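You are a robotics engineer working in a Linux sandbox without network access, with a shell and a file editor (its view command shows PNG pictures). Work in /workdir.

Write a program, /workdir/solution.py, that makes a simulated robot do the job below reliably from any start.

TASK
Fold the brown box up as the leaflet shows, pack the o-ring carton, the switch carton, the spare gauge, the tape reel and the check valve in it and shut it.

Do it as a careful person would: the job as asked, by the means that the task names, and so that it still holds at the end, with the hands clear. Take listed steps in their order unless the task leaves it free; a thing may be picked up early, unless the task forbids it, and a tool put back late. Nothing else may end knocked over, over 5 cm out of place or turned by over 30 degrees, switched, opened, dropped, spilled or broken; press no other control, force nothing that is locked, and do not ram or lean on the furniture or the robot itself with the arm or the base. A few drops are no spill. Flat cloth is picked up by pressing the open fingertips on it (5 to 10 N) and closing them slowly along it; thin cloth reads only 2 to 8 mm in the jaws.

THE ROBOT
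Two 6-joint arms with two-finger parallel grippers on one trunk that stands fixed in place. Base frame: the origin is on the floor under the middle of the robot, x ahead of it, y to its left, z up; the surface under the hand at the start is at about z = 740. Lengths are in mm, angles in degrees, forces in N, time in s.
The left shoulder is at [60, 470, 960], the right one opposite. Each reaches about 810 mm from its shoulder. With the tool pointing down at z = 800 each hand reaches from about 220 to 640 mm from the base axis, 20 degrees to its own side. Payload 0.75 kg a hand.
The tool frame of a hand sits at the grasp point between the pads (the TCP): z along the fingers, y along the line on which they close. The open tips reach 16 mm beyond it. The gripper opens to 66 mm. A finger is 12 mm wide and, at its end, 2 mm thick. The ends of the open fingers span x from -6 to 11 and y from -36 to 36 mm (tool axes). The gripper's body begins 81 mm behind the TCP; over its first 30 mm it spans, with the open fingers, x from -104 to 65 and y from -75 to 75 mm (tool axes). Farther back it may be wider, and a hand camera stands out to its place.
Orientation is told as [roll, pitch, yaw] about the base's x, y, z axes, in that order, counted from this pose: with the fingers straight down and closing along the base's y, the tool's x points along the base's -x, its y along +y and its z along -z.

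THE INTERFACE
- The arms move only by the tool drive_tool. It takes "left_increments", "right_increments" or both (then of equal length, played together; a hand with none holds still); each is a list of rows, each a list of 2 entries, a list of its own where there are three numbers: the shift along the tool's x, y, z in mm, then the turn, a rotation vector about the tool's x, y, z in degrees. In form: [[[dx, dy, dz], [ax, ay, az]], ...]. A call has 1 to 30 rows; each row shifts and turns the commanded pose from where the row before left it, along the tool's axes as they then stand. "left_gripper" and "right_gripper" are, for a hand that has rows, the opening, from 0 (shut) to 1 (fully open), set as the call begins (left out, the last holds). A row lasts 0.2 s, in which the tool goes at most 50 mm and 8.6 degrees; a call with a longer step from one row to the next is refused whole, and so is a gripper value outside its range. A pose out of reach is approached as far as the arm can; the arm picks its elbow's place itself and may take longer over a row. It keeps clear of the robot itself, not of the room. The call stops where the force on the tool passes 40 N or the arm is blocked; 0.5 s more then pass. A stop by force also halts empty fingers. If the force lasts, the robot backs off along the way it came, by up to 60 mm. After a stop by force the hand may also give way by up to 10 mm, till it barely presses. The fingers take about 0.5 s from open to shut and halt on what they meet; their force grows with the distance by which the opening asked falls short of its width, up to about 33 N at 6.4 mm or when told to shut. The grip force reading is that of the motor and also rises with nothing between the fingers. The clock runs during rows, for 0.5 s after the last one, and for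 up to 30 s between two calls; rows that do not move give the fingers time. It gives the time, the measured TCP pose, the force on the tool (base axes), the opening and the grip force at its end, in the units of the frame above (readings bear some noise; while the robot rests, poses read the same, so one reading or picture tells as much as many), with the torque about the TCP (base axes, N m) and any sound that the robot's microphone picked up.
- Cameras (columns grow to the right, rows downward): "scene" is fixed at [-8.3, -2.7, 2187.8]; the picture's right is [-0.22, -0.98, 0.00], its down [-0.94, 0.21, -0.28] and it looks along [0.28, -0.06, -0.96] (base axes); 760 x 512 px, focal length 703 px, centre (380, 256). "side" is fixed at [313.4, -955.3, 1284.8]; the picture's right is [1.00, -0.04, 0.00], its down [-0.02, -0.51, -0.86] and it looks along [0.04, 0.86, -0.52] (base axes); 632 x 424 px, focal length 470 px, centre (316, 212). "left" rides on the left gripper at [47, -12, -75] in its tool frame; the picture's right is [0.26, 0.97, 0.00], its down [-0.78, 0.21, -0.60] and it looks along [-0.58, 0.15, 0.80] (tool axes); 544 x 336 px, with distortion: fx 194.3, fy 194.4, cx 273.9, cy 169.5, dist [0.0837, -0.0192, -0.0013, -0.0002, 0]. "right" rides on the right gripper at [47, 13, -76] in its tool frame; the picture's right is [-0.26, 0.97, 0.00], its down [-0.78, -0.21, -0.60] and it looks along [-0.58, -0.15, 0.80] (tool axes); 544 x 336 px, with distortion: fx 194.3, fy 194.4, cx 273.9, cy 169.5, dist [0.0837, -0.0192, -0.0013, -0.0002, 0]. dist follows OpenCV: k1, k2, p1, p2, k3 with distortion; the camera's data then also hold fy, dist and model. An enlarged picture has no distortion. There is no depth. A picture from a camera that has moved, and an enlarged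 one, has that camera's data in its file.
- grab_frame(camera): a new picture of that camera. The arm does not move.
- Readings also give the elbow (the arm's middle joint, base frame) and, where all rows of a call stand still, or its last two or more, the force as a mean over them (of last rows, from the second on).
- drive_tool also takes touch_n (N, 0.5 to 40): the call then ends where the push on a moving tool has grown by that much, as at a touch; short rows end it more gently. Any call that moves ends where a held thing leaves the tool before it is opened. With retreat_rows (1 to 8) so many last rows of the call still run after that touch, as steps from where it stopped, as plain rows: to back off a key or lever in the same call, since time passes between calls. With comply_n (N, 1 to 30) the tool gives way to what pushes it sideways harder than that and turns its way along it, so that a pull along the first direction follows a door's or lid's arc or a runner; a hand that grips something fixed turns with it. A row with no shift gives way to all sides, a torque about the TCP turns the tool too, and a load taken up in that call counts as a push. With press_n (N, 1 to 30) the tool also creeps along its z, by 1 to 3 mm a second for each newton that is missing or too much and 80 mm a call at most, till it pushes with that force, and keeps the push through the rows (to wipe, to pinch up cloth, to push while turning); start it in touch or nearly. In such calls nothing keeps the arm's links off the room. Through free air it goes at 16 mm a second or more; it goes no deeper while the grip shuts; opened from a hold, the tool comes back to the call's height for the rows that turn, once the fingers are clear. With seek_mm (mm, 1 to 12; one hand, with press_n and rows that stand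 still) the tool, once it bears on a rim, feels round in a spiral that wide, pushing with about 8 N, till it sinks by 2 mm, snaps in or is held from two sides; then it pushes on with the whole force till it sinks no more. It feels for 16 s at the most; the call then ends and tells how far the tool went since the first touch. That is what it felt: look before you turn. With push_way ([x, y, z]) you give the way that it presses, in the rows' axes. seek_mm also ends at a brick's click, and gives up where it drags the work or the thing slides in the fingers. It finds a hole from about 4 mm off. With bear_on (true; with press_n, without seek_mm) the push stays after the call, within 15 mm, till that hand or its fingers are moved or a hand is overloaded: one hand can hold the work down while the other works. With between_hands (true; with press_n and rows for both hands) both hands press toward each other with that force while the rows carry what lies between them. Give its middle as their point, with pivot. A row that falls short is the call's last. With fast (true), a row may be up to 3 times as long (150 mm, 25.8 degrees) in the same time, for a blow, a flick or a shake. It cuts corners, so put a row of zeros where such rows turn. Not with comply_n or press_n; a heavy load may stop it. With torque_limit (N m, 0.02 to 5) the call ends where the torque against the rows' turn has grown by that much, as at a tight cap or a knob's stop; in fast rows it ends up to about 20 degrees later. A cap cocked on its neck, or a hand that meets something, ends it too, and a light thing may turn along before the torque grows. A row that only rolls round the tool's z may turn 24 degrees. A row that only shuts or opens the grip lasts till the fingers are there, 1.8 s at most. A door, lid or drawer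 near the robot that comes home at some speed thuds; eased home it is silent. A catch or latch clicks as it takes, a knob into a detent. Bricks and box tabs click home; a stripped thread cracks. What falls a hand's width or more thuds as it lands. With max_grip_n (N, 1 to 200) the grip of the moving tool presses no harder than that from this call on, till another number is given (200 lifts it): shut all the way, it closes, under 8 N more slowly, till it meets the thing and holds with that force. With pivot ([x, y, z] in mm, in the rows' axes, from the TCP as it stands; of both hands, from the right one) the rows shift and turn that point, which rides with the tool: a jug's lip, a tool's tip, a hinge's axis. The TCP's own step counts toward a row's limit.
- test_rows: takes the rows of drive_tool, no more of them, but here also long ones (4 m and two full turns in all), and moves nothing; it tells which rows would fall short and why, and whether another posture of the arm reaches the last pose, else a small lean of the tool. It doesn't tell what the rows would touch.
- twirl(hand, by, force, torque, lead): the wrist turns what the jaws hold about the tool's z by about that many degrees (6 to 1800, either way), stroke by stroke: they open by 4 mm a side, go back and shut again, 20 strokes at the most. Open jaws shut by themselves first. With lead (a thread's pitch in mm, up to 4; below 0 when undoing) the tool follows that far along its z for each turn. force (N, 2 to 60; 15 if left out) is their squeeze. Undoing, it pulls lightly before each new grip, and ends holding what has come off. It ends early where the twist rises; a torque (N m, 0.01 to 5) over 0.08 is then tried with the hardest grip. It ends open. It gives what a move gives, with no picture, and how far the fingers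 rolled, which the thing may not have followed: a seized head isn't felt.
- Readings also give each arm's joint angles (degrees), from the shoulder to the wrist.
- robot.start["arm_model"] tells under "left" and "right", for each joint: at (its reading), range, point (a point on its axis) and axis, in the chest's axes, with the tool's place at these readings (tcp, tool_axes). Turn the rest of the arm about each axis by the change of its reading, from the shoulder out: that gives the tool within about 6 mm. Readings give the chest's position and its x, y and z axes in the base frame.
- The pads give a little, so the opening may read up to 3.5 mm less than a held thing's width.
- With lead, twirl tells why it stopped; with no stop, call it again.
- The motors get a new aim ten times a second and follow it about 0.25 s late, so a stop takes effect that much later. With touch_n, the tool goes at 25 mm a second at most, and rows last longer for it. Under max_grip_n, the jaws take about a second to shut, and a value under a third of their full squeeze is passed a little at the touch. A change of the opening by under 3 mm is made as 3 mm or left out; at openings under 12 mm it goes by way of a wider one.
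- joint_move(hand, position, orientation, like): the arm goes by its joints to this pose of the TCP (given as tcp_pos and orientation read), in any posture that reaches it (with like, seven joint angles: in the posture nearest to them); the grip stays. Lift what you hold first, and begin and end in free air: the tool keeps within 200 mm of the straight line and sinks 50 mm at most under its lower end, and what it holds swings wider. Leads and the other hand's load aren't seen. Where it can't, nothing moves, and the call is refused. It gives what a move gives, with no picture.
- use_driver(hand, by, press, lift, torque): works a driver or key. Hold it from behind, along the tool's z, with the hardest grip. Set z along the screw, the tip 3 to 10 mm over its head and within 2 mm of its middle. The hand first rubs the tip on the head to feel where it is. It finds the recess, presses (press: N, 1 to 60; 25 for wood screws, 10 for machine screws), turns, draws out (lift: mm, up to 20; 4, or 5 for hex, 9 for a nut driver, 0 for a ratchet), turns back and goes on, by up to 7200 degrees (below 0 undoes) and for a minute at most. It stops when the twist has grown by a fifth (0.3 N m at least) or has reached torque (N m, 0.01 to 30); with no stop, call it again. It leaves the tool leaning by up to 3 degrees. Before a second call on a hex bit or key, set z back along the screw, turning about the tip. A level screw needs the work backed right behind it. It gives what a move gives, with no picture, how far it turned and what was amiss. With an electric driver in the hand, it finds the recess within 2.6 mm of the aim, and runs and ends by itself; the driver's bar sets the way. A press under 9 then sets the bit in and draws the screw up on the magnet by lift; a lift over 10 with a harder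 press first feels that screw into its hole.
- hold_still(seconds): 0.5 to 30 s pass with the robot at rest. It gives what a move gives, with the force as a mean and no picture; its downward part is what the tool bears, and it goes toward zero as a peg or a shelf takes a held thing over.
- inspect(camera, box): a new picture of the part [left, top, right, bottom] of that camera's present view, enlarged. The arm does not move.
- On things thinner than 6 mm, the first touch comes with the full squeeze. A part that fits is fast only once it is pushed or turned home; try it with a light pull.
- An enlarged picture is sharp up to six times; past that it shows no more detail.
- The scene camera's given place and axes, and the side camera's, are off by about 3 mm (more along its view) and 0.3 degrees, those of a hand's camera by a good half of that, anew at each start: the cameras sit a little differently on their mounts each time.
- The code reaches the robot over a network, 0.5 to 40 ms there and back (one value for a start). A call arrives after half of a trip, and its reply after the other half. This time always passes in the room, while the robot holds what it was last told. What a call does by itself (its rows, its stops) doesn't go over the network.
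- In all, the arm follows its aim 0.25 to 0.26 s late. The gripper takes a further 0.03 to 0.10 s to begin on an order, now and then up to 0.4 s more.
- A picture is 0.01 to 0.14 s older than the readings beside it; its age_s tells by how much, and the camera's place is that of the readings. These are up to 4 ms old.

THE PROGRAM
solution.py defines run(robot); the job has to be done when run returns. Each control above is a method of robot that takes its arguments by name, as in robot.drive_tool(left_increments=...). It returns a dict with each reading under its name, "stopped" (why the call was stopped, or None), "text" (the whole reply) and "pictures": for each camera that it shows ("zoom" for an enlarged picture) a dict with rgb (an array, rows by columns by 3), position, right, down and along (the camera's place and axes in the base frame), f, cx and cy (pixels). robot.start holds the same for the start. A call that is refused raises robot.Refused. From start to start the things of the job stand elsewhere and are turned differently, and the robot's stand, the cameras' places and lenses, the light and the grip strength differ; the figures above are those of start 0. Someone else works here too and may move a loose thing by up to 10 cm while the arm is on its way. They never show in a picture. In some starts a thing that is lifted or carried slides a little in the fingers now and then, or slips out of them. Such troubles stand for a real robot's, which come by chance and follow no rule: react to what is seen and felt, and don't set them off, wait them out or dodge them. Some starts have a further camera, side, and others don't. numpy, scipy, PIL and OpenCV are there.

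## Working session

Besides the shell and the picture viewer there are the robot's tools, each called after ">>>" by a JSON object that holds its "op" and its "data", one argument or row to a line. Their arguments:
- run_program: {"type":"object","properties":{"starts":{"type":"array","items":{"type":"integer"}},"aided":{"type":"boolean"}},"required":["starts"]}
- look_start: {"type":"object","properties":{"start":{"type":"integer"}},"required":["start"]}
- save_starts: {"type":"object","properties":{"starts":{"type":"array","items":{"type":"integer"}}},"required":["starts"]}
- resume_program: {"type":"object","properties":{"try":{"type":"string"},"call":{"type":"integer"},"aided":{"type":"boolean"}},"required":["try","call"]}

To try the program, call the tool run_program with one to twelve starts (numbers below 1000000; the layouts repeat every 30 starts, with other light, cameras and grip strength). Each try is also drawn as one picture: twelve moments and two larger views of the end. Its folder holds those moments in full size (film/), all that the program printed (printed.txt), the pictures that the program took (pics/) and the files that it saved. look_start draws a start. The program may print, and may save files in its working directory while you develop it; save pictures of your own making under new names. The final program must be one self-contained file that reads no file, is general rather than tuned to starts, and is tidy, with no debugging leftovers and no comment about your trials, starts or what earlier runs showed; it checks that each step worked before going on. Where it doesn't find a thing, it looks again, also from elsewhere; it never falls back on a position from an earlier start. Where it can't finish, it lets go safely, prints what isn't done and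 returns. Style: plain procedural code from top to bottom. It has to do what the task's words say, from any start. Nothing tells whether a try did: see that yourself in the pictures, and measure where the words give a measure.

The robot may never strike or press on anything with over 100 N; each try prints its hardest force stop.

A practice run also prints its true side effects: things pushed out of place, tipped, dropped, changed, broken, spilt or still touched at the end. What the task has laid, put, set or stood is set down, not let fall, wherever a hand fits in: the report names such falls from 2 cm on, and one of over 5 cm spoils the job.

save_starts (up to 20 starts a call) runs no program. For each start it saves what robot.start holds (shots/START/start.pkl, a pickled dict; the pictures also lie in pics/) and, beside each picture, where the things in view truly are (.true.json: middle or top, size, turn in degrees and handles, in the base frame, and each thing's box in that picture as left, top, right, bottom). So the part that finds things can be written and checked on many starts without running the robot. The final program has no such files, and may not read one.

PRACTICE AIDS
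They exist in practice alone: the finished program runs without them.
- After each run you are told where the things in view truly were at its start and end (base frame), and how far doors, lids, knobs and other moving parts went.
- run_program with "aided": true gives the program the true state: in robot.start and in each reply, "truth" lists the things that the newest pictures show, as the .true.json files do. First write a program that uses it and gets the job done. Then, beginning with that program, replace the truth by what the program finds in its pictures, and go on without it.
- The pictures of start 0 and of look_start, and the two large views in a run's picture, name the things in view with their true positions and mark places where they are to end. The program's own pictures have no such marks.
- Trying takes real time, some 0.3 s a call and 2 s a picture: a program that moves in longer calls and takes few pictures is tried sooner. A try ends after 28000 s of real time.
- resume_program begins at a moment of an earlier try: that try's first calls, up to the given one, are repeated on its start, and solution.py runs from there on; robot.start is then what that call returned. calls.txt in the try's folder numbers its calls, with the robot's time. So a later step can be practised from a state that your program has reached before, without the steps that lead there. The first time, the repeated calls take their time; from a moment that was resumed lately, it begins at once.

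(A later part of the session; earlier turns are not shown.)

```bash
cd /workdir; cat main.py; cat lid.py; cat dev.py
```

```text
def facing():
    """1 where the lid lies to the robot's right, -1 where it lies to its left."""
    return -np.sign(np.cos(np.radians(S.box["yaw"])))


def pair(name):
    """The far and the near one of two like panels."""
    return (name + "-", name + "+")[::int(facing())]


def station(name=None):
    """Where the box is best worked on: in the middle, or off to one side for its long creases."""
    x, y = max(372, S.table.front + 76), 10
    if name and "ear" in name and name == pair(name[:-1])[1]:
        x = max(x, 408)
    if name and name[:-1] in ("side", "wing"):
        x, y = 405, 110
        if name == pair(name[:-1])[1] and not started(name):
            x, y = max(408, S.table.front + 125 + WIDTH[name]), 90
    return x, y * facing(), 90 + 90 * facing()


def work_zone():
    """The part of the table that the box is going to cover."""
    names = [None, *pair("side"), *pair("wing")]
    return footprint([S.box] + [{**S.box, **dict(zip(POSE, station(name)))} for name in names])


def clear_table():
    """Put aside the things that lie where the box is to be worked on."""
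    for _ in range(12):
        find_things()
        zone = work_zone()
        close = [name for name, place in S.things.items() if (zone[:, :2] @ place[:2] + zone[:, 2]).max() < 62]
        if not close:
            return
        plans = {name: plan_carry(name, free_places(name, zone), False) for name in close}
        name = min(close, key=lambda name: plans[name][0])
        attempt(carry, name, plans[name], 40)
    raise Trouble("things lie in the way")


def bring(goal, plan):
    """Drag the box to the best place near a station, unless the next step's plan is as good where it lies."""
    def cost(x, y, yaw):
        lying, S.box = S.box, {**S.box, "x": x, "y": y, "yaw": yaw}
        zone = footprint([S.box])
        total = plan()[0] + shortfall((S.leaflet[:, :2] @ zone[:, :2].T + zone[:, 2]).max(1).min(), 5, 20)
        S.box = lying
        return total
    for tries in range(4):
        pose = np.array([S.box[name] for name in POSE])
        here = cost(*pose) + S.setbacks // 2 if (abs(wrap(pose - goal)) < (45, 50, 7 + tries)).all() else np.inf
        if here < 2:
            return
        there, shift = min((cost(goal[0] + shift, *goal[1:]) + abs(shift) / 30, shift) for shift in (-12, 0, 15, 30))
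        if here < there + 1 + tries:
            return
        clear_table()
        attempt(drag, goal[0] + shift, *goal[1:])
        look_over()


def retreat():
    """Let go of whatever is held, and draw both hands off the work."""
    for hand in sorted(HANDS, key=opening, reverse=True):
        for _ in range(3):
            p, R, _ = S.arm[hand].goal
            try:
                if p[2] < 900:
                    move(hand, (p, R, REST), grip=min(66, opening(hand) + 16) if opening(hand) > 1 else 0, wait=4, max_grip_n=200)
                    move(hand, p - 25 * R[:, 2], p - 25 * R[:, 2] + 50 * UP, pace=10)
                break
            except Trouble as trouble:
                print("While drawing back:", trouble)


def attempt(action, *arguments):
    """Do one action; where it is stopped, draw back so that it can be tried in another way."""
    try:
        result = action(*arguments)
        S.setbacks = 0
        return result
    except Trouble as trouble:
        print(f"{action.__name__} was stopped: {trouble}")
        S.setbacks += 1
        retreat()


def start_panel(name):
    """Pinch a panel till it stands off the table."""
    for _ in range(14):
        if started(name):
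            return
        bring(station(name), lambda: plan_pinch(name))
        attempt(pinch, name)
        look_over()
    raise Trouble(f"the {name} panel does not come off the table")


def raise_panel(name, far, least):
    """Bend a panel so far, again and again, till it rests at the least angle that will do."""
    for tries in range(7):
        if S.box[name] >= least - tries:
            return
        start_panel(name)
        bring(station(name), lambda: plan_bend(name, {name: far}))
        attempt(bend, name, {name: min(170, far + 4 * tries)})
        look_over(*family(name))
        if S.box[name] < 35:
            S.box.update(dict.fromkeys(family(name), 0.0))
    raise Trouble(f"the {name} panel does not stay up")


def turn_ear(name):
    """Turn an ear in till it rests square."""
    for _ in range(7):
        if S.box[name] >= 86:
            return
        if S.box[name] < 55:
            bring(station(name), lambda: plan_ear(name, 150))
            attempt(fold_ear, name, 150)
        else:
            bring(station(name), lambda: plan_squeeze(name))
            attempt(squeeze_ear, name)
        look_over(PANELS[name][0], name)
    raise Trouble(f"the {name} does not stay in")


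def raise_sides():
    clear_table()
    far, near = pair("side")
    start_panel(near)
    for name in (far, near):
        raise_panel(name, 166, 84)


def turn_ears():
    for names in zip(pair("front ear"), pair("back ear")):
        for name in names:
            turn_ear(name)


def lock_front():
    """Roll the front wall over the ears till its tabs are heard to go home."""
    S.clicks = 0
    for _ in range(6):
        start_panel("inner")
        bring(station(), plan_roll)
        attempt(roll_front)
        S.box.update(front=90.0, rim=90.0, inner=90.0)
        look_over("front")
        if S.clicks >= 2 and S.box["front"] > 80:
            S.box["front"] = 90.0
            return
        S.box.update(dict.fromkeys(family("front"), 0.0) if S.box["front"] < 25 else {"rim": 54.0, "inner": 60.0})
    raise Trouble("the tabs of the front wall are not home")


def raise_lid_edges():
    far, near = pair("wing")
    start_panel(near)
    for name, reach, least in ((far, 170, 87), (near, 170, 87), ("flap", 115, 52)):
        raise_panel(name, reach, least)


def packed(name):
    """Whether a thing was last seen inside the box's walls."""
    if name not in S.things:
        return False
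    local = (body(name, *S.things[name]) - box_point(0, 0)) @ rot_z(np.radians(S.box["yaw"]))
    return abs(local[:, 0]).max() < 94 and -73 < local[:, 1].min() and local[:, 1].max() < 86


def pack():
    """Put the things in the box one by one, till all are seen to lie in it."""
    bring(station(), plan_lid)
    laid = set()
    for _ in range(18):
        find_things()
        loose = [name for name in THINGS if name not in laid or not packed(name)]
        if not loose:
            return
        for name in [name for name in loose if name in S.things][:1]:
            plan = plan_carry(name, box_places(name), True)
            if plan[0] > 5 and packed(name):
                laid.add(name)
                continue
            if plan[0] > 5:
                plan = min(plan, plan_carry(name, free_places(name, work_zone()), False), key=lambda plan: plan[0])
            laid = laid | {name} if attempt(carry, name, plan, 72) else laid - {name}
        look_over()
    raise Trouble("not in the box: " + ", ".join(name for name in THINGS if not packed(name)))


def shut():
    """Lift the lid, bring it over and see that it stays shut."""
    S.things = {}
    for _ in range(6):
        attempt(lift_lid if S.box["back"] + S.box["lid"] < 10 else shut_lid)
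        look_over("back", "lid", "flap")
        if S.box["back"] > 80 and S.box["back"] + S.box["lid"] > 172:
            return
    raise Trouble("the lid does not stay shut")


STEPS = [("finding the blank", calibrate), ("raising the sides", raise_sides), ("turning the ears in", turn_ears),
         ("locking the front wall", lock_front), ("creasing the lid's wings and flap", raise_lid_edges),
         ("packing", pack), ("shutting the lid", shut)]


# How the lid comes over: the angles of the back wall and of the lid's crease, and how far from that it is pushed.
SWING = np.array([(0, 0, 125), (42, 24, 120), (70, 29, 115), (90, 38, 110), (90, 58, 110), (90, 79, 110), (90, 92, 110)], float)


def lid_state(k, flap=None):
    back, lid = (np.interp(k, range(len(SWING)), [first, *column[1:]])
                 for first, column in zip((min(S.box["back"], 20), min(S.box["lid"], 10)), SWING.T))
    return {**S.box, "back": back, "lid": lid, "flap": S.box["flap"] if flap is None else flap}


def front_hand():
    return HANDS[int(np.cos(np.radians(S.box["yaw"])) > 0)]


def clash(poses, boxes, skip):
    """How near a hand comes to the card, other than the panels it is to touch, as both move."""
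    names = [name for name in PANELS if name not in skip]
    return shortfall(min(room(pose, card_points(box, names)) for pose, box in zip(poses, boxes)), 0, 10)


def poke_pose(name, box, spot, way, veer, tilt, roll):
    """Shut fingertips on a spot of a panel's outer face, leaning toward the box's back (1) or front (-1)."""
    R, t = placed(box)[name]
    axes = lean(S.box["yaw"] + 90 * way + veer, tilt, roll)
    tip = R @ [*spot, -1.5] + t + axes @ (np.tanh(4 * R[:, 2] @ axes) * [-5.5, -2, 0])
    while name == "lid" and room((tip, axes, 0), np.linspace((-30, 302.5, 0), (30, 302.5, 0), 13) @ R.T + t) < 1:
        tip -= R[:, 2]
    return tip + max(0.0, TABLE + 18 - tip[2]) * UP, axes, 0


def rim_pose(*way):
    return poke_pose("rim", S.box, (0, -144), 1, *way)


def watch_pose(*way):
    p, R, _ = rim_pose(*way)
    return p - 70 * R[:, 2], R, 66


def push_pose(k, veer, tilt, roll):
    spot = (0, 139.6 + np.interp(k, range(len(SWING)), SWING[:, 2]))
    return poke_pose("lid", lid_state(k), spot, -1, veer, tilt - np.interp(k, (4, 6), (0, 10)), roll)


def tuck_pose(k, flap, *way):
    return poke_pose("flap", lid_state(k, flap), (0, 302.5 + np.interp(k, (4.75, 5), (30, 16))), 1, *way)


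def plan_lid():
    """How one hand holds the rim and tucks the flap in, and how the other pushes the lid over."""
    pushes, tucks = (0, 1, 2, 3, 4, 6), ((4, None), (4, 125), (5, 106))

    def push_poses(hand, *way):
        return [push_pose(k, *way) for k in pushes]

    def tuck_poses(hand, *way):
        return [tuck_pose(*state, *way) for state in tucks] + [rim_pose(*way), watch_pose(*way)]
    leans = [(veer, tilt, roll) for veer in (-30, -15, 0, 15, 30) for tilt in (50, 57) for roll in (0, 180)]
    push = ranked([((way[0] / 40) ** 2 + clash(push_poses(0, *way), map(lid_state, pushes), ["lid", "flap"]), other(front_hand()), *way)
                   for way in leans], push_poses, [around()])[0]
    tuck = ranked([((way[0] / 30) ** 2 + clash(tuck_poses(0, *way), [lid_state(*state) for state in tucks], ["flap", *family("front")]), front_hand(), *way)
                   for way in leans], tuck_poses, [around()])[0]
    return push[0] + tuck[0], push[1], tuck[1]


def flap_pose(shift, slant, lag, flip, k):
    """Fingers astride the flap as the lid is lifted; they lag behind its turn by so many degrees."""
    R, t = placed(lid_state(k, S.box["flap"] - lag * k))["flap"]
    return R @ [shift, 329, 0] + t, frame(turn(R[:, 2], slant) @ -R[:, 1], flip * R[:, 2]), 10


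def lift_lid():
    """Take the lid by its flap and lift it, so that it stays off the table."""
    def poses(hand, *way):
        p, R, _ = flap_pose(*way, 0)
        return [(p - 40 * R[:, 2], R, 34)] + [flap_pose(*way, k) for k in (0, 0.5, 1)]
    options = [((slant / 40) ** 2 + (shift / 50) ** 2 + (lag / 25) ** 2, other(front_hand()), shift, slant, lag, flip)
               for shift in (-30, 0, 30) for slant in (-30, -15, 0, 15, 30) for lag in (0, 7, 14, 21, 28) for flip in (1, -1)]
    cost, (hand, *way) = ranked(options, poses, [around()])[0]
    note("lift", round(cost, 2), hand, way)
    afford(cost)
    go({hand: poses(hand, *way)[0]})
    look_close(hand)
    move(hand, flap_pose(*way, 0)[:2], pace=8)
    move(hand, grip=0, wait=7, max_grip_n=10)
    snap("grip", 250, hand)
    if not 0.9 < opening(hand) < 6:
        raise Trouble("the flap is not between the fingers")
    move(hand, *[flap_pose(*way, k)[:2] for k in np.linspace(0, 1, 20)], pace=10)
    snap("up", 250, hand)
    move(hand, *[flap_pose(*way, k)[:2] for k in np.linspace(1, 0.4, 10)], pace=10)
    move(hand, grip=30, wait=3)
    p, R, _ = S.arm[hand].goal
    move(hand, p - 50 * R[:, 2], pace=12, wait=0)
    S.box.update(back=10.0, lid=0.0, flap=S.box["flap"] - 6)


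def shut_lid():
    """With the box held by its rim, push the lid over; then guide its flap in behind the front wall and press it shut."""
    cost, (back, *push_way), (front, *tuck_way) = plan_lid()
    note("lid", round(cost, 2), push_way, tuck_way)
    afford(cost)
    rear = unit(box_point(0, 1) - box_point(0, 0))

    def push(k, force):
        return (*push_pose(k, *push_way)[:2], force * placed(lid_state(k))["lid"][0][:, 2])

    def tuck(k, flap, gap=0.0):
        (p, R, _), inward = tuck_pose(k, flap, *tuck_way), placed(lid_state(k, flap))["flap"][0][:, 2]
        return p - gap * inward, R, max(0.0, flap - S.box["flap"]) / 22 * inward
    p, R, _ = rim_pose(*tuck_way)
    go({front: (p - 40 * R[:, 2], R, 0)})
    look_close(front)
    p = rim_pose(*tuck_way)[0]
    move(front, p + 8 * UP, pace=10)
    settle(front)
    move(front, p, (p, R, -12 * UP), pace=4)
    show(front, "rim")
    if S.box["back"] + S.box["lid"] < 25:
        lift_lid()
    p, R, _ = push(0, 0)
    p -= min(8.0, p[2] - TABLE - 18) * UP
    go({back: (p + 90 * rear + 90 * UP, R, 0)})
    move(back, p + 90 * rear, p, pace=10)
    snap("under", 250, back)
    for k in (1, 2, 3, 4):
        move(back, *[push(j, min(1.3, 0.5 * j)) for j in np.linspace(k - 1, k, 10)], pace=7)
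        snap("push", 220, back)
    move(back, push(4.2, 1.3), push(4, 0.8), pace=4)
    p = S.arm[front].goal[0]
    move(front, (p, None, REST), p + 6 * UP, p + 10 * UP - 45 * rear, tuck(4, S.box["flap"], 12)[0] - 25 * rear,
         tuck(4, S.box["flap"], 12), pace=8)
    settle(front)
    snap("near", 150, front)
    flaps = np.linspace(S.box["flap"], 125, 14)
    drive({front: route(front, [tuck(4, flap) for flap in flaps], 4), back: route(back, [push(4, f) for f in np.linspace(0.8, 1.8, 14)])})
    snap("tucked", 150, front)
    show(back)
    steps = np.linspace(4, 5, 16)
    drive({front: route(front, [tuck(k, np.interp(k, (4, 4.75, 5), (125, 120, 106))) for k in steps], 8),
           back: route(back, [push(k, 2) for k in steps], 8)})
    snap("in", 150, front)
    p, R, _ = S.arm[front].goal
    move(front, (p - 50 * R[:, 2], R, REST), pace=8, wait=0)
    snap("left", 150, back)
    move(back, *[push(k, 2) for k in np.linspace(5, 6, 8)], push(6, 6), pace=4)
    snap("pressed", 150, back)
    let_go(back)
    snap("end", 150, back)


def look_at_lid():
    """See from the front and from above where the box lies and how its lid stands."""
    hand, *way = plan_lid()[2]
    go({hand: watch_pose(*way)})
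    views = [hand_view(hand)]
    park()
    views.append(scene_view(box_point(0, 60, 50), 290))

    fit_lid(views)


def fit_lid(views):
    """Set the box's place and the angles of its back wall and lid to those whose outline fits these views best."""
    def score(box):
        return sum(outlined(view, placed(box)) for view in views) + 0.3 * (box["back"] + box["lid"])
    folds = [{"back": back, "lid": lid} for back in np.arange(0.0, 91, 6) for lid in np.arange(0.0, min(91, back + 31), 6)]
    for slides, sidesteps in ((range(-24, 25, 6), range(-15, 16, 3)), ((-3, 0, 3), range(-3, 4))):
        S.box = max(({**S.box, **fold, **dict(zip("xy", box_point(0, y)))} for y in slides for fold in folds), key=score)
        S.box = max(({**S.box, **dict(zip("xy", box_point(x, 0))), "yaw": S.box["yaw"] + spin} for x in sidesteps for spin in range(-4, 5, 2)), key=score)
    fold = {name: S.box[name] for name in ("back", "lid")}
    fit_box(views, {"x": 3, "y": 3, "yaw": 2, "back": 4, "lid": 4, "flap": 8}, (6, 4, 3))
    S.box.update(fold)
import pickle,json,time
np.set_printoptions(precision=1,suppress=True,linewidth=170)
TR={}
def heard(r):
    for t in r.get('truth',[]): TR[t['name']]=t
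    for l in r['text'].split('\n'):
        if not l.startswith(('time_s','left_','right_','chest','left joints allow','right joints allow','taken','stops so far')) and 'times;' not in l: print('  !!',l[:200])
SHORT={'right side':'side+','left side':'side-','right front ear':'front ear+','left front ear':'front ear-','right back ear':'back ear+','left back ear':'back ear-','front wall':'front','wall top':'rim','inner wall':'inner','back wall':'back','lid':'lid','lid flap':'flap','right lid wing':'wing+','left lid wing':'wing-'}
AB=lambda n:''.join(w[0] for w in n[:-1].split()).upper()+n[-1] if n[-1] in '+-' else n
def true_angles(): return {SHORT[n[10:]]:t['now'] for n,t in TR.items() if 'now' in t}
LAST={}
def angles():
    ta=true_angles(); b=TR.get('brown box'); r=' '.join('%s=%.0f'%(AB(n),a) for n,a in ta.items() if abs(a-LAST.get(n,0))>.9); LAST.update({n:a for n,a in ta.items() if abs(a-LAST.get(n,0))>.9})
    if b:
        v=np.r_[b['centre'],b['yaw']]
        if abs(wrap(v-LAST.get('b',0))).max()>.9: LAST['b']=v; r+=' box %s'%v
    return r
def show(h,tag=''):
    p,R=where(h); b=TR.get('brown box',{}); g=S.arm[h].goal
    print(tag,h[0],'d',p-g[0],'rot',np.degrees(rotvec(R@g[1].T)),'F',np.array(S.reply.get(h+'_mean force',S.reply[h+'_contact_force'])),'w',S.reply[h+'_gripper_width'],S.reply[h+'_grasp_force'],'|',angles())
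def proj(pic,P):
    D=np.asarray(P,float)-np.asarray(pic['position']); z=D@pic['along']
    return pic['cx']+pic['f']*(D@pic['right'])/z,pic['cy']+pic['f']*(D@pic['down'])/z
CAMS={}
def zoom(cam,P,half):
    if cam not in CAMS: CAMS[cam]=S.robot.start['pictures'].get(cam) or S.robot.grab_frame(camera=cam)['pictures'][cam]
    pic=CAMS[cam]; P=np.array(P,float); u,v=proj(pic,P); w=pic['f']*half/np.linalg.norm(P-pic['position']); H,W=pic['rgb'].shape[:2]
    r=S.robot.inspect(camera=cam,box=[int(max(0,u-w)),int(max(0,v-w*.67)),int(min(W,u+w)),int(min(H,v+w*.67))]); heard(r)
    return r['pictures']['zoom']
NS=[0]
SNAPS=False
def snap(tag,half=170,hand=None,force=False):
    if not (SNAPS or force) or 'side' not in S.robot.start['pictures'] and 'side' not in CAMS: return show(hand,tag) if hand else None
    NS[0]+=1; im=np.ascontiguousarray(zoom('side',(S.arm[hand].goal[0]+box_point(0,0,30))/2 if hand else box_point(0,0,30),half)['rgb'][...,::-1]); im=cv2.resize(im,(600,400),interpolation=cv2.INTER_AREA)
    cv2.putText(im,tag,(4,18),0,.6,(0,0,255),2); cv2.imwrite('snap%02d.png'%NS[0],im)
    if hand: show(hand,tag)
    else: print(tag,angles())
def overlay(view,camera,box,reach=3,scale=None):
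    scale=scale or (2 if view.picture['rgb'].shape[1]<600 else 1)
    im=view.picture['rgb'].copy(); im[np.isnan(view.card),2]+=40
    im=cv2.resize(im,None,fx=scale,fy=scale,interpolation=cv2.INTER_CUBIC); poses=placed(box)
    for name,(R,t) in poses.items():
        P=np.c_[np.array(PANELS[name][3],float),np.zeros(len(PANELS[name][3]))]; P[:,2]=1.5*np.sign((camera[1]-t)@R[:,2])
        P=np.concatenate([np.linspace(a,b,14) for a,b in zip(P,np.roll(P,-1,0))])@R.T+t
        ok=((P-camera[1])@camera[0][:,2]>20)&(first_hit(poses,camera[1],P,name)>.97)
        px=(project(view.picture,camera,P)+.5)*scale-.5
        for a,b,o,o2 in zip(px,px[1:],ok,ok[1:]):
            if o and o2 and abs(a).max()<5000 and abs(b).max()<5000: cv2.line(im,tuple((a*16).astype(int)),tuple((b*16).astype(int)),(0,255,0),1,cv2.LINE_AA,4)
    for name,local,px,n in find_edges(view,camera,poses,reach):
        for p in px: cv2.circle(im,tuple(((p+.5)*scale-.5).round().astype(int)),1,(255,0,0),-1)
    return im
def sheet(ims,cols,name='v/a.png',width=None):
    if width: ims=[cv2.resize(i,(width,int(i.shape[0]*width/i.shape[1])),interpolation=cv2.INTER_AREA) for i in ims]
    h=max(i.shape[0] for i in ims); w=max(i.shape[1] for i in ims); out=np.zeros((h*-(-len(ims)//cols),w*cols,3),np.uint8)
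    for k,i in enumerate(ims): out[k//cols*h:k//cols*h+i.shape[0],k%cols*w:k%cols*w+i.shape[1]]=i
    cv2.imwrite(name,out[...,::-1])
NV=[0]
def seen(views,cameras,slack=None,agree=None):
    NV[0]+=1; pickle.dump((S.box,true_angles(),[(v.hand,c) for v,c in zip(views,cameras)],S.robot.n),open('look%02d.pkl'%NV[0],'wb')); sheet([overlay(v,c,S.box) for v,c in zip(views,cameras)],min(3,len(views)),'look%02d.jpg'%NV[0],660)
    b=TR.get('brown box'); ta=true_angles()
    if b: print('look%02d'%NV[0],''.join((v.hand or 's')[0] for v in views),sum(agree.values()) if agree else '',np.concatenate([np.zeros(0)]+[k for v,k in zip(views,slack.reshape(-1,6)) if v.hand]) if slack is not None else '','err',np.array([S.box['x']-b['centre'][0],S.box['y']-b['centre'][1],wrap(S.box['yaw']-b['yaw'])]),' '.join('%s=%.0f(%.0f)'%(AB(n),S.box[n],ta.get(n,0)) for n in list(PANELS)[1:] if abs(S.box[n]-ta.get(n,0))>3.5))
TIMES={}
def times(): print('TIME',{k:(v[0],round(v[1]),v[2]) for k,v in TIMES.items()},'cpu %.0f'%time.process_time())
class Counted:
    def __init__(s,robot,n=0): s.r,s.n,s.start,s.Refused=robot,n,robot.start,robot.Refused
    def __getattr__(s,k):
        def f(**a):
            t=time.time(); r=getattr(s.r,k)(**a); s.n+=1
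            e=TIMES.setdefault(k+a.get('camera','')[:1],[0,0,0]); e[0]+=1; e[1]+=time.time()-t; e[2]+=len(a.get('left_increments') or a.get('right_increments') or []); return r
        return f
def save(tag):
    d=dict(vars(S)); r=d.pop('robot'); pickle.dump((d,TR,CAMS,r.n),open(f'state_{tag}.pkl','wb')); print('== saved',tag,'at call',r.n)
def load(robot,run,tag):
    d,t,c,n=pickle.load(open(f'/workdir/runs/{run}/state_{tag}.pkl','rb')); vars(S).update(d); TR.update(t); CAMS.update(c); S.robot=Counted(robot,n); S.clicks=0; S.setbacks=0; S.chance=np.random.default_rng(1); angles()

def true_place(n):
    t=TR[n]; c=np.array(t['centre'][:2],float); yaw=t['yaw']
    if n=='spare gauge': c=c+7.5*rot_z(np.radians(yaw))[:2,1]; yaw-=90
    return (*c,yaw)
def true_things(): S.things={n:true_place(n) for n in THINGS if n in TR}
def seen_things():
    if TR: print('things',' '.join('%s %s%s'%(n[:2],np.array(S.things[n]).round().astype(int),(np.array(S.things[n][:2])-true_place(n)[:2]).round().astype(int) if n in TR else '') if n in S.things else n[:2]+' MISSING' for n in THINGS))
def note(*a): print(*a)
def why(hand,poses):
    solved=[inverse(hand,p,R) for p,R,_ in poses]; q=np.array([s[0] for s in solved])
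    c=np.vstack([p+(lambda c:c[c[:,2]<-1])(hand_solid(w)[1])@R.T for p,R,w in poses])
    return 'span %.0f lift %.0f pitch %.0f..%.0f r4 %.0f..%.0f r6 %.0f..%.0f jump %.0f plat %.0f tab %.0f'%(max(s[1] for s in solved),q[:,1].max(),q[:,4].min(),q[:,4].max(),q[:,3].min(),q[:,3].max(),q[:,5].min(),q[:,5].max(),abs(np.diff(q,axis=0)).max(),np.maximum(c[:,0]-175,c[:,2]-855).min(),c[:,2].min()-TABLE)

def play(robot,first=0,last=99,run=None,tag=None):
    import traceback
    if run: load(robot,run,tag or 's%d'%(first-1))
    else: S.reply=robot.start; note_mounts(robot.start); heard(robot.start); begin(Counted(robot))
    t0=time.time()
    for k,(what,step) in list(enumerate(STEPS))[first:last+1]:
        try: step()
        except Exception as e:
            print(traceback.format_exc(limit=-3)); print('FAILED',what,e); save('f%d'%k); snap('fail',220,force=True); return
        print('#### done',what,'t=%.0f real %.0f'%(S.reply['time_s'],time.time()-t0),' '.join('%s=%.0f'%(AB(n),a) for n,a in true_angles().items() if abs(a)>1)); save('s%d'%k)
    times(); print('END',' '.join('%s=%.0f'%(AB(n),a) for n,a in true_angles().items() if abs(a)>1))

def probe(hand,name,tag):
    keep=(dict(S.box),S.offset[hand].copy(),S.arm[hand].goal); pr=globals()['print']; globals()['print']=lambda *a:None
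    S.box[name]=S.box[name] or .01
    def tips():
        p,R=where(hand); point,out,up,along=crease(name); y=R[:,1]*np.sign(R[:,1]@out)*opening(hand)/2
        return np.array([[(p+k*y-point)@out,(p+k*y)[2]-TABLE] for k in (-1,1)]).ravel()
    a=tips(); fit_box([hand_view(hand)],{'x':6,'y':6,'yaw':2,name:3},(14,10,6,4,3)); b=tips(); globals()['print']=pr
    print('   probe',tag,'look%02d'%NV[0],'read',a,'seen',b,'angle %.1f'%S.box[name]); show(hand,'   '+tag); S.box,S.offset[hand],S.arm[hand].goal=keep
say=print
def print(*a):
    with open('log.txt','a') as f: say(*a,file=f)
    if str(a[0]).startswith(('FAILED','END')): say(*a)
```

```bash
cd /workdir; cat see.py; cat box.py
```

```text
def opening(hand):
    return S.reply[hand + "_gripper_width"]


def note_mounts(start):
    """Each hand camera's pose in its tool's axes."""
    S.mount, S.slip = {}, {hand: np.zeros(3) for hand in HANDS}
    for hand in HANDS:
        (p, R), (axes, eye) = forward(hand, read_joints(hand))[:2], camera_of(start["pictures"][hand])
        S.mount[hand] = (R.T @ axes, R.T @ (eye - p))


def hand_view(hand):
    """A view from a hand's camera, with the joint angles at which it was taken."""
    reply = S.robot.grab_frame(camera=hand)
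    heard(reply)
    picture = reply["pictures"][hand]
    axes, eye = camera_of(picture)
    R = Rotation.from_matrix(axes @ S.mount[hand][0].T).as_matrix()
    p = eye - R @ S.mount[hand][1]
    q = inverse(hand, p, R)[0]
    hulls = hand_hulls(*true_pose(hand, q), opening(hand))[:2] + arm_hulls(other(hand))
    view = view_of(picture, hand_camera(hand, q + S.offset[hand]), hulls)
    view.hand, view.q = hand, q
    return view


def hand_camera(hand, q):
    p, R = forward(hand, q)[:2]
    return R @ S.mount[hand][0], p + R @ (S.mount[hand][1] + S.slip[hand])


def scene_view(centre=None, half=0.0):
    """A view from the overhead camera: all of it, or enlarged about a place."""
    if centre is None:
        reply = S.robot.grab_frame(camera="scene")
        S.scene = picture = reply["pictures"]["scene"]
    else:
        corners = project(S.scene, shifted(camera_of(S.scene), S.scene_error),
                          centre + half * np.array([[1, 0, 0], [0, 1, 0], [-1, 0, 0], [0, -1, 0]]))
        middle, radius = corners.mean(0), np.linalg.norm(corners - corners.mean(0), axis=1).max()
        limit = np.array(S.scene["rgb"].shape[1::-1])
        box = np.concatenate([np.clip(middle - radius, 0, limit - 20), np.clip(middle + radius, 20, limit)])
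        reply = S.robot.inspect(camera="scene", box=box.astype(int).tolist())
        picture = reply["pictures"]["zoom"]
    heard(reply)
    view = view_of(picture, shifted(camera_of(picture), S.scene_error), arm_hulls("left") + arm_hulls("right"))
    view.hand = None
    return view


def search_box(view):
    """Find the box, folded as it is known to be, anywhere on the table."""
    score, xs, ys = from_above(view, view.brown, TABLE, 4.0)
    score, best = np.pad(score, 100), (-np.inf,)
    for yaw in range(0, 360, 3):
        shape = np.zeros((201, 201), np.uint8)
        for name, (R, t) in placed({**S.box, "x": 0, "y": 0, "yaw": yaw}).items():
            corners = np.array(PANELS[name][3]) @ R[:2, :2].T + t[:2]
            cv2.fillConvexPoly(shape, np.round(corners[:, ::-1] / 4 + 100).astype(np.int32), 1)
        pattern = 2.0 * shape - cv2.dilate(shape, np.ones((9, 9)))
        _, value, _, (column, row) = cv2.minMaxLoc(cv2.matchTemplate(score, pattern.astype(np.float32), cv2.TM_CCORR))
        best = max(best, (value / abs(pattern).sum(), xs[row], ys[column], yaw))
    S.box.update(x=best[1], y=best[2], yaw=best[3])
    return best[0] > 0.5


def correct(hand, change):
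    """Take a hand's joints to be off by so much more."""
    arm = S.arm[hand]
    loaded = inverse(hand, *arm.goal[:2])[0] + change
    S.offset[hand] = S.offset[hand] + change
    arm.goal = (*forward(hand, loaded)[:2], arm.goal[2])


def fit_box(views, spreads, reaches):
    """Fit the named measures of the box to views, and with them the joints of the hands that took them."""
    names, before = list(spreads), dict(S.box)

    def model(numbers):
        box = {**before, **{name: before[name] + change for name, change in zip(names, numbers)}}
        return box, [hand_camera(view.hand, view.q + S.offset[view.hand] + slack) if view.hand else shifted(view.camera, slack)
                     for view, slack in zip(views, numbers[len(names):].reshape(-1, 6))]
    slack = [[0.15, 0.3, 0.3, 0.6, 0.6, 0.6] if view.hand else [0.01, 0.01, 0.01, 0.2, 0.2, 0.2] for view in views]
    numbers, doubt, agree = fit(views, model, [*spreads.values(), *np.ravel(slack)], reaches)
    S.box, cameras = model(numbers)
    seen(views, cameras, numbers[len(names):], agree)
    for view, slack in zip(views, numbers[len(names):].reshape(-1, 6)):
        if view.hand:
            correct(view.hand, slack)
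    return agree


def covered(view, poses):
    """The pixels of a view that the box's outline covers: 1 for each that is brown, -1 for bare table."""
    shape = np.zeros(view.brown.shape, np.uint8)
    for name, (R, t) in poses.items():
        corners = np.array(PANELS[name][3], float) @ R[:, :2].T + t
        if ((corners - view.camera[1]) @ view.camera[0][:, 2]).min() > 15:
            cv2.fillConvexPoly(shape, np.round(project(view.picture, view.camera, corners) * 8).astype(np.int32), 1, shift=3)
    return view.brown[shape > 0]


def outlined(view, poses):
    """How much more card than table the box's outline covers, in squares of 4 mm."""
    pixel = np.linalg.norm(view.camera[1] - box_point(0, 0)) / view.picture["f"]
    return covered(view, poses).sum() * pixel**2 / 16


def in_place(view):
    """Whether a view shows card, not bare table, where the box should be."""
    inside = covered(view, placed(S.box))
    note("   close %.2f %.2f" % ((inside < 0).sum() / max(1, len(inside)), 1 - (inside > 0).sum() / max(1, (view.brown > 0).sum())))
    return (inside < 0).sum() < 0.12 * len(inside)


def flutes(view, poses, name):
    """How many mm of a panel's outer edge show the corrugation's light and dark pattern where they should."""
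    if name[:-1] not in FLUTED:
        return 0.0
    (x, y0, y1), (R, t) = FLUTED[name[:-1]], poses[name]
    grid = np.stack(np.meshgrid(x if name[-1] == "+" else -x, np.arange(y0, y1, 0.5), (-0.8, 0, 0.8)), -1)[:, 0]
    pixels = project(view.picture, view.camera, grid.reshape(-1, 3) @ R.T + t).reshape(-1, 3, 2).astype(np.float32)
    shade = np.log(cv2.remap(view.picture["rgb"][..., 0], pixels, None, cv2.INTER_LINEAR, borderMode=cv2.BORDER_REPLICATE) + 10.0)
    ripple = np.median(abs(shade - cv2.blur(shade, (1, 15))), 0).mean()
    return (y1 - y0) * max(0.0, ripple - 0.03) / 0.1


FLUTED = {"side": (154.4, -80, 80), "front ear": (152.6, -122, -88), "back ear": (152.6, 88, 122), "wing": (141.5, 198, 276)}


def scan(views, name, low, high):
    """Set a fold to the angle at which its outline, edges and corrugation fit best."""
    def score(view, poses):
        edges = sum(len(found[1]) for found in find_edges(view, view.camera, poses, 2, family(name)))
        return edges + outlined(view, poses) + 3 * flutes(view, poses, name)
    angles = np.arange(low, high + 1, 2.0)
    scores = [sum(score(view, placed({**S.box, name: angle})) for view in views) - 0.1 * abs(angle - S.box[name]) for angle in angles]
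    S.box[name] = angles[np.argmax(np.convolve(np.pad(scores, 1, "edge"), [1, 2, 1], "valid"))]


def overhead(names, least):
    """An enlarged view from above of these panels."""
    poses = placed(S.box)
    points = np.vstack([GRIDS[name] @ poses[name][0].T + poses[name][1] for name in names])
    middle = (points.min(0) + points.max(0)) / 2
    return scene_view(middle, max(least, np.linalg.norm(points - middle, axis=1).max() + 10))


def locate():
    """Fit the box's place to a view from above: how well it fits, the box and the view."""
    view = overhead(PANELS, 200)
    agree = fit_box([view], {"x": 10, "y": 10, "yaw": 4}, (24, 16, 10, 6, 3))
    cover = covered(view, placed(S.box)).mean()
    note("   cover %.2f" % cover)
    return cover + min(sum(agree.values()), 150) / 500, dict(S.box), view


def look_over(*changed):
    """With the hands out of the way, see from above where the box lies and how these folds stand."""
    park()
    best = locate()
    if best[0] < 1.1:
        search_box(scene_view())
        best = max(best, locate(), key=lambda found: found[0])
    quality, S.box, view = best
    if quality < 0.6:
        raise Trouble("the box is not to be seen")
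    if changed:
        views = [view, overhead(changed, 150)]
        for name in changed:
            scan(views, name, -70 if "ear" in name else 0.01, 126 if "ear" in name else 100)
        fit_box(views, {"x": 2, "y": 2, "yaw": 1, **dict.fromkeys(changed, 0.5)}, (4, 3, 2))


def look_close(hand, low=None):
    """Bring a hand and the box to agree, by the hand's own camera; a panel that lies low may be off."""
    view, folds = hand_view(hand), {name: S.box[name] for name in list(PANELS)[1:]}
    if not in_place(view):
        raise Trouble("the box is not where it was seen")
    spreads = {name: 8 if name == low else 1 for name, angle in folds.items() if angle or name == low}
    fit_box([view], {"x": 1.5, "y": 1.5, "yaw": 0.4, **spreads}, (10, 6, 4, 3))
    S.box.update(folds)


def seen(views, cameras, slack=None, agree=None):
    pass


def finger_slip(hand, views):
    """How far a hand's camera sits off its stated place, from the outline of the open fingertips."""
    points, along = [], []
    for s in (1, -1):
        corners = np.array([(10.1, s * 45.2, -22), (6.5, s * 33, 0), (-4, s * 33, 0), (-11.8, s * 35.1, -22)])
        for a, b in zip(corners, corners[1:]):
            points += list(np.linspace(a, b, 12)[2:-2])
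            along += [s * unit(a - b)] * 8
    points, picture, (axes, eye) = np.array(points), views[0].picture, S.mount[hand]
    bright = np.max([view.picture["rgb"].max(2) for view in views], 0).astype(np.float32)
    dark = np.clip(1.25 - 1.5 * bright / np.median(bright[:100]), 0, 1)
    slip = np.zeros(3)
    for reach in (14, 8, 4, 3):
        pixels, normal = normals(picture, (axes, eye + slip), points, np.array(along))
        pixels, good = edge_near(dark, pixels, normal, reach)
        slip = least_squares(lambda d: np.r_[((project(picture, (axes, eye + d), points) - pixels) * normal).sum(1)[good], d / 8],
                             slip, loss="soft_l1", f_scale=0.5).x
    return slip


def park(hands=HANDS):
    """Take hands up and out to their own sides."""
    poses = {hand: (np.array([330.0, -SENSE[hand] * 560, 1020.0]), lean(SENSE[hand] * 10, 5)) for hand in hands}
    away = [hand for hand in hands if np.linalg.norm(S.arm[hand].goal[0] - poses[hand][0]) > 40]
    for hand in away:
        rise(hand)
    if away:
        drive({hand: swing(hand, poses[hand]) for hand in away})
    for hand in away:
        take_over(hand)


def rise(hand, height=830.0):
    p = S.arm[hand].goal[0]
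    if p[2] < height - 1:
        move(hand, (p, None, np.zeros(3)), p + (height - p[2]) * UP, wait=0)


def calibrate():
    """Find the blank, and learn from it how far the joints and cameras are off."""
    S.scene_error, S.box = np.zeros(6), flat_box(0, 0, 0)
    park()
    if not any(search_box(scene_view()) for _ in range(3)):
        raise Trouble("the blank is not to be seen")
    fit_box([scene_view()], {"x": 10, "y": 10, "yaw": 4}, (10, 6, 3, 2))
    overhead, views = scene_view(box_point(0, 70), 330), []
    for hand in HANDS:
        s = -SENSE[hand]
        for x, y, z, facing, azimuth, tilt in ((330, 280, 880, -50, 0, 0), (480, 210, 850, -115, -45, 15), (440, 60, 860, -90, -10, 25),
                                               (310, 70, 850, -15, -90, 20), (330, 150, 890, -45, 135, 15), (380, 200, 830, -75, -100, 25)):
            R = lean(s * azimuth, tilt, s * (azimuth - facing))
            drive({hand: swing(hand, (np.array([x, s * y + 0.5 * S.box["y"], z]), R))}, {hand: 66}, wait=4)
            views.append(hand_view(hand))
        S.slip[hand] = finger_slip(hand, views[-6:])
        park([hand])

    def model(numbers):
        offset = dict(zip(HANDS, (numbers[3:9], numbers[9:15])))
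        box = flat_box(*(numbers[:3] + [S.box[name] for name in POSE]))
        return box, [hand_camera(view.hand, view.q + offset[view.hand]) for view in views]
    numbers, _, agree = fit(views, model, [8, 8, 0.6] + [1, 1.5, 1.5, 3, 3, 3] * 2, (36, 30, 22, 14, 8, 5, 3, 3))
    S.box, cameras = model(numbers)
    seen(views, cameras)
    if sum(agree.values()) < 600:
        raise Trouble("the hand cameras do not show the blank")
    correct("left", numbers[3:9])
    correct("right", numbers[9:15])
    S.scene_error = fit([overhead], lambda numbers: (S.box, [shifted(overhead.camera, numbers)]),
                        [0.3, 0.3, 0.3, 3, 3, 6], (30, 20, 10, 5, 3))[0]
    survey(scene_view())
    S.things = {}


# The blank in its own axes (y toward the lid): parent, a point on the crease, way outward, outline.
def mirrored(outline):
    return [(-x, y) for x, y in outline][::-1]


SIDE = [(101.5, -83.2), (154.4, -83.2), (154.4, 83.2), (101.5, 83.2)]
EAR = [(104.8, 83.3), (152.6, 83.3), (152.6, 122.6), (142.6, 143.1), (104.8, 143.1)]
FRONT_EAR = [(x, -y) for x, y in EAR][::-1]
WING = [(97, 146), (105, 147.4), (114.9, 153.7), (124, 164), (133, 178), (141.7, 195.4), (141.3, 278.5), (97, 295.8)]
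PANELS = {
    "base": (None, (0, 0), (0, 1), [(-101.5, -86.5), (101.5, -86.5), (101.5, 86.5), (-101.5, 86.5)]),
    "side+": ("base", (101.5, 0), (1, 0), SIDE),
    "side-": ("base", (-101.5, 0), (-1, 0), mirrored(SIDE)),
    "front ear+": ("side+", (0, -83.25), (0, -1), FRONT_EAR),
    "front ear-": ("side-", (0, -83.25), (0, -1), mirrored(FRONT_EAR)),
    "back ear+": ("side+", (0, 83.25), (0, 1), EAR),
    "back ear-": ("side-", (0, 83.25), (0, 1), mirrored(EAR)),
    "front": ("base", (0, -86.5), (0, -1), [(-103, -139.5), (103, -139.5), (103, -86.5), (-103, -86.5)]),
    "rim": ("front", (0, -139.5), (0, -1), [(-99, -146.3), (99, -146.3), (99, -139.5), (-99, -139.5)]),
    "inner": ("rim", (0, -146.3), (0, -1), [(-96, -197.5), (96, -197.5), (99, -146.3), (-99, -146.3)]),
    "back": ("base", (0, 86.5), (0, 1), [(-101.2, 86.5), (101.2, 86.5), (101.2, 139.6), (-101.2, 139.6)]),
    "lid": ("back", (0, 139.6), (0, 1), [(-97.3, 139.6), (97.3, 139.6), (97.3, 302.5), (-97.3, 302.5)]),
    "wing+": ("lid", (97, 0), (1, 0), WING),
    "wing-": ("lid", (-97, 0), (-1, 0), mirrored(WING)),
    "flap": ("lid", (0, 302.5), (0, 1), [(-92, 302.5), (92, 302.5), (80, 347), (-80, 347)]),
}
POSE = ["x", "y", "yaw"]


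def within(name, points, margin=0.0):
    """Which of these points, in the blank's axes, lie on a panel."""
    a = np.array(PANELS[name][3], float)
    along = np.roll(a, -1, 0) - a
    out = np.column_stack([along[:, 1], -along[:, 0]]) / np.linalg.norm(along, axis=1)[:, None]
    return (points[:, :2] @ out.T - (a * out).sum(1) <= margin).all(1)


def edges_of(name):
    """Points every few mm along a panel's cut edges, and along the creases of the tray's walls.

    Each row holds a point, the direction outward, and whether the edge is a cut one.
    """
    corners, rows = np.array(PANELS[name][3], float), []
    for a, b in zip(corners, np.roll(corners, -1, 0)):
        n, along = max(1, int(np.linalg.norm(b - a) / 4)), unit(b - a)
        rows += [[*(a + (b - a) * (k + 0.5) / n), 0, along[1], -along[0], 0, 0] for k in range(n)]
    rows = np.array(rows)
    cut = rows[:, 6] = ~np.any([within(other, rows[:, :3] + rows[:, 3:6]) for other in PANELS], 0)
    rows[~cut, :3] += CREASE_OUT * rows[~cut, 3:6]
    if name == "inner":
        rows[(rows[:, 1] < -197) & (abs(abs(rows[:, 0]) - 55.5) < 16), 1] -= 3.0
    return rows[cut | (name in TRAY)]


CREASE_OUT = 1.0
TRAY = ("side+", "side-", "front", "rim")
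EDGES = {name: edges_of(name) for name in PANELS}


def flat_box(x, y, yaw):
    return {**dict.fromkeys(list(PANELS)[1:], 0.0), "x": x, "y": y, "yaw": yaw}


def placed(box):
    """Rotation and shift that take each panel from the blank's axes to where it is."""
    poses = {"base": (rot_z(np.radians(box["yaw"])), np.array([box["x"], box["y"], TABLE + 1.5]))}
    for name, (parent, point, (dx, dy), _) in list(PANELS.items())[1:]:
        R, t = poses[parent]
        bent, point = R @ turn((dy, -dx, 0), box[name]), np.array([*point, 0.0])
        poses[name] = (bent, t + R @ point - bent @ point)
    return poses


def hand_hulls(p, R, opening):
    """Corner points of the convex parts of a hand."""
    def block(*rings):
        return p + np.array([(x, y, z) for xs, ys, z in rings for x in xs for y in ys], float) @ R.T
    w = opening / 2
    fingers = [block(((-6, 6), (s * w, s * (w + 2)), 0), ((-21, 25), (s * (w + 3), s * (w + 24)), -55),
                     ((-25, 30), (s * (w + 4), s * (w + 24)), -88)) for s in (1, -1)]
    return fingers + [block(((-15, 35), (-75, 75), -88), ((-15, 35), (-75, 75), -117)),
                      block(((-104, 40), (-27, 27), -117), ((-104, 40), (-27, 27), -160)),
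                      block(((45, 65), (-25, 25), -83), ((20, 65), (-25, 25), -117)),
                      block(((-35, 35), (-35, 35), -117), ((-35, 35), (-35, 35), -216))]


def other(hand):
    return HANDS[hand == "left"]


def arm_hulls(hand, pose=None, width=None):
    """Corner points of the convex parts of a hand and its arm, where they are or would be."""
    p, R = pose or where(hand)
    _, _, elbow, wrist = forward(hand, inverse(hand, p, R)[0])
    cube = 32 * np.array([(x, y, z) for x in (-1, 1) for y in (-1, 1) for z in (-1, 1)])
    links = [np.vstack([a + cube, b + cube]) for a, b in ((wrist, elbow), (elbow, SHOULDER[hand]))]
    return hand_hulls(p, R, opening(hand) if width is None else width) + links


def box_point(x, y, z=0.0):
    """A place given in the box's axes, z from the table."""
    return rot_z(np.radians(S.box["yaw"])) @ [x, y, z] + [S.box["x"], S.box["y"], TABLE]


def camera_of(picture):
    return np.column_stack([picture[k] for k in ("right", "down", "along")]), np.array(picture["position"], float)


def project(picture, camera, points):
    """Pixel places of points."""
    local = (points - camera[1]) @ camera[0]
    x, y = local[:, :2].T / np.maximum(local[:, 2], 1.0)
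    k1, k2, p1, p2 = picture.get("dist", np.zeros(5))[:4]
    r2 = np.minimum(x * x + y * y, 3.2)
    radial = 1 + k1 * r2 + k2 * r2 * r2
    x, y = x * radial + 2 * p1 * x * y + p2 * (r2 + 2 * x * x), y * radial + p1 * (r2 + 2 * y * y) + 2 * p2 * x * y
    return np.column_stack([picture["cx"] + picture["f"] * x, picture["cy"] + picture.get("fy", picture["f"]) * y])


def cardness(rgb):
    """High on the card's faces, near zero on the table and on cut edges."""
    red, green, blue = cv2.split(cv2.GaussianBlur(rgb.astype(np.float32), (0, 0), 0.6))
    table, card = (blue > 1.15 * red) & (blue > 40), (red > 1.35 * blue) & (red > 50) & (green > 0.65 * red)
    level = red - (np.median(red[table] / blue[table]) if table.sum() > 200 else 0.6) * blue
    return level / (np.median(level[card]) if card.sum() > 200 else 100.0)


def first_hit(poses, eye, points, skip=None):
    """At what fraction of the way from the eye to each point a panel is met (inf for none)."""
    best = np.full(len(points), np.inf)
    for name, (R, t) in poses.items():
        if name != skip:
            origin, rays = (eye - t) @ R, (points - eye) @ R
            for face in (1.5, -1.5):
                k = (face - origin[2]) / np.where(abs(rays[:, 2]) < 1e-6, 1e-6, rays[:, 2])
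                best = np.where((k > 0) & within(name, origin + k[:, None] * rays), np.minimum(best, k), best)
    return best


def edge_near(image, pixels, normal, reach):
    """Where the image falls most steeply along each normal, and whether that is a clear edge."""
    width = max(1.0, reach / 4)
    steps, n = np.arange(-reach - width, reach + width + 0.1, 0.5), int(2 * width)
    grid = (pixels[:, None] + steps[:, None] * normal[:, None]).astype(np.float32)
    total = cv2.remap(image, grid, None, cv2.INTER_LINEAR, borderValue=np.nan)
    blind = np.cumsum(np.isnan(total), 1)
    total = np.cumsum(np.clip(np.nan_to_num(total), -0.2, 1.3), 1)
    step = (2 * total[:, n:-n] - total[:, :-2 * n] - total[:, 2 * n:]) / n
    step[blind[:, 2 * n:] > blind[:, :-2 * n]] = 0
    offsets = steps[n:-n] + 0.25
    k = np.clip(np.argmax(step * (1 - 0.3 * (offsets / reach) ** 2), 1), 1, len(offsets) - 2)
    before, peak, after = (step[np.arange(len(k)), k + d] for d in (-1, 0, 1))
    shift = offsets[k] + 0.25 * (before - after) / np.minimum(before - 2 * peak + after, -1e-6)
    good = (peak > 0.2) & (peak >= np.maximum(before, after)) & (np.minimum(before, after) > 0)
    return pixels + shift[:, None] * normal, good


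def normals(picture, camera, points, along):
    """Pixel places of points on edges, and the unit normals of the edges there."""
    pixels = project(picture, camera, points)
    tangent = project(picture, camera, points + along) - pixels
    return pixels, tangent[:, ::-1] * [1, -1] / (np.linalg.norm(tangent, axis=1)[:, None] + 1e-9)


def find_edges(view, camera, poses, reach, names=tuple(PANELS)[1:]):
    """Look for the box's cut edges near where they should be: (panel, points, pixels, normals)."""
    found, eye, width = [], camera[1], max(1.0, reach / 4)
    for name in names:
        R, t = poses[name]
        facing = np.sign((eye - t) @ R[:, 2])
        local = EDGES[name][:, :3] + 1.5 * facing * UP
        points, out = local @ R.T + t, EDGES[name][:, 3:6] @ R.T
        pixels, normal = normals(view.picture, camera, points, np.cross(R[:, 2], out))
        scale = ((project(view.picture, camera, points + out) - pixels) * normal).sum(1)
        normal, scale = normal * np.sign(scale)[:, None], abs(scale) + 1e-6
        cut = ((project(view.picture, camera, points - 3 * facing * R[:, 2]) - pixels) * normal).sum(1)
        clear = np.isinf(first_hit(poses, eye, points + out * (2 * width / scale)[:, None], name))
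        good = (clear | (cut * EDGES[name][:, 6] > 1.5 * width)) & (first_hit(poses, eye, points, name) > 0.99)
        good &= (25 * scale > 2 * width) & ((points - eye) @ camera[0][:, 2] > 20)
        if good.any():
            pixels, seen = edge_near(view.card, pixels[good], normal[good], reach)
            found.append((name, local[good][seen], pixels[seen], normal[good][seen]))
    return found


def fit(views, model, spread, reaches):
    """Adjust numbers, each of a known spread about zero, till the box's edges lie on those in the views.

    The model gives, for these numbers, the box and each view's camera. Also returned: the numbers'
    remaining spread, and for each panel how many edge points agree.
    """
    def misses(numbers, edges):
        box, cameras = model(numbers)
        poses = placed(box)
        return np.concatenate([np.zeros(0)] + [
            ((project(view.picture, camera, local @ poses[name][0].T + poses[name][1]) - pixels) * normal).sum(1)
            for view, camera, found in zip(views, cameras, edges) for name, local, pixels, normal in found])
    numbers, spread = np.zeros(len(spread)), np.array(spread, float)
    for reach in reaches:
        box, cameras = model(numbers)
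        edges = [find_edges(view, camera, placed(box), reach) for view, camera in zip(views, cameras)]
        miss = misses(numbers, edges)
        slopes = np.array([misses(numbers + 0.01 * e * spread, edges) - miss for e in np.eye(len(spread))]).T / 0.01
        change, noise = np.zeros(len(spread)), max(0.6, reach / 6)
        for soft in (6, 4, 3, 2, 1.5, 1, 1):
            weight = 0.3 / noise**2 / (1 + ((miss + slopes @ change) / (soft * noise)) ** 2) ** 2
            normal = slopes.T @ (slopes * weight[:, None]) + np.eye(len(spread))
            change = np.linalg.solve(normal, -slopes.T @ (miss * weight) - numbers / spread)
        numbers += change * spread
    names = np.array([name for found in edges for name, local, _, _ in found for _ in local])
    agree = abs(miss + slopes @ change) < 1.0
    return numbers, spread * np.sqrt(np.diag(np.linalg.inv(normal))), {n: int(agree[names == n].sum()) for n in PANELS}


def view_of(picture, camera, hulls):
    """A picture made ready for fitting, blind where the robot's parts stand before the lens."""
    card = cardness(picture["rgb"])
    blind = np.zeros(card.shape, np.uint8)
    for corners in hulls:
        k = np.linspace(0, 1, 6)[:, None, None, None]
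        points = (k * corners[:, None] + (1 - k) * corners[None]).reshape(-1, 3)
        points = points[(points - camera[1]) @ camera[0][:, 2] > 15]
        if len(points) > 2:
            pixels = np.clip(project(picture, camera, points), -3000, 4000)
            cv2.fillConvexPoly(blind, cv2.convexHull(pixels.astype(np.int32)), 1)
    dark = picture["rgb"].max(2) < 0.55 * np.percentile(picture["rgb"].max(2), 75)
    card[cv2.dilate(cv2.dilate(blind, np.ones((11, 11))) & dark, np.ones((5, 5))) > 0] = np.nan
    red, green, blue = cv2.split(cv2.GaussianBlur(picture["rgb"].astype(np.float32), (0, 0), 1.0))
    brown = ((red > 1.4 * blue) & (green > 0.65 * red) & (red > 0.95 * green)).astype(np.float32) - (blue > 1.05 * red)
    return SimpleNamespace(picture=picture, camera=camera, card=card, brown=brown * ~np.isnan(card))


def shifted(camera, numbers):
    """A camera turned about its own place (degrees, base axes) and shifted."""
    return turn(numbers[:3], 1) @ camera[0], camera[1] + numbers[3:6]
```

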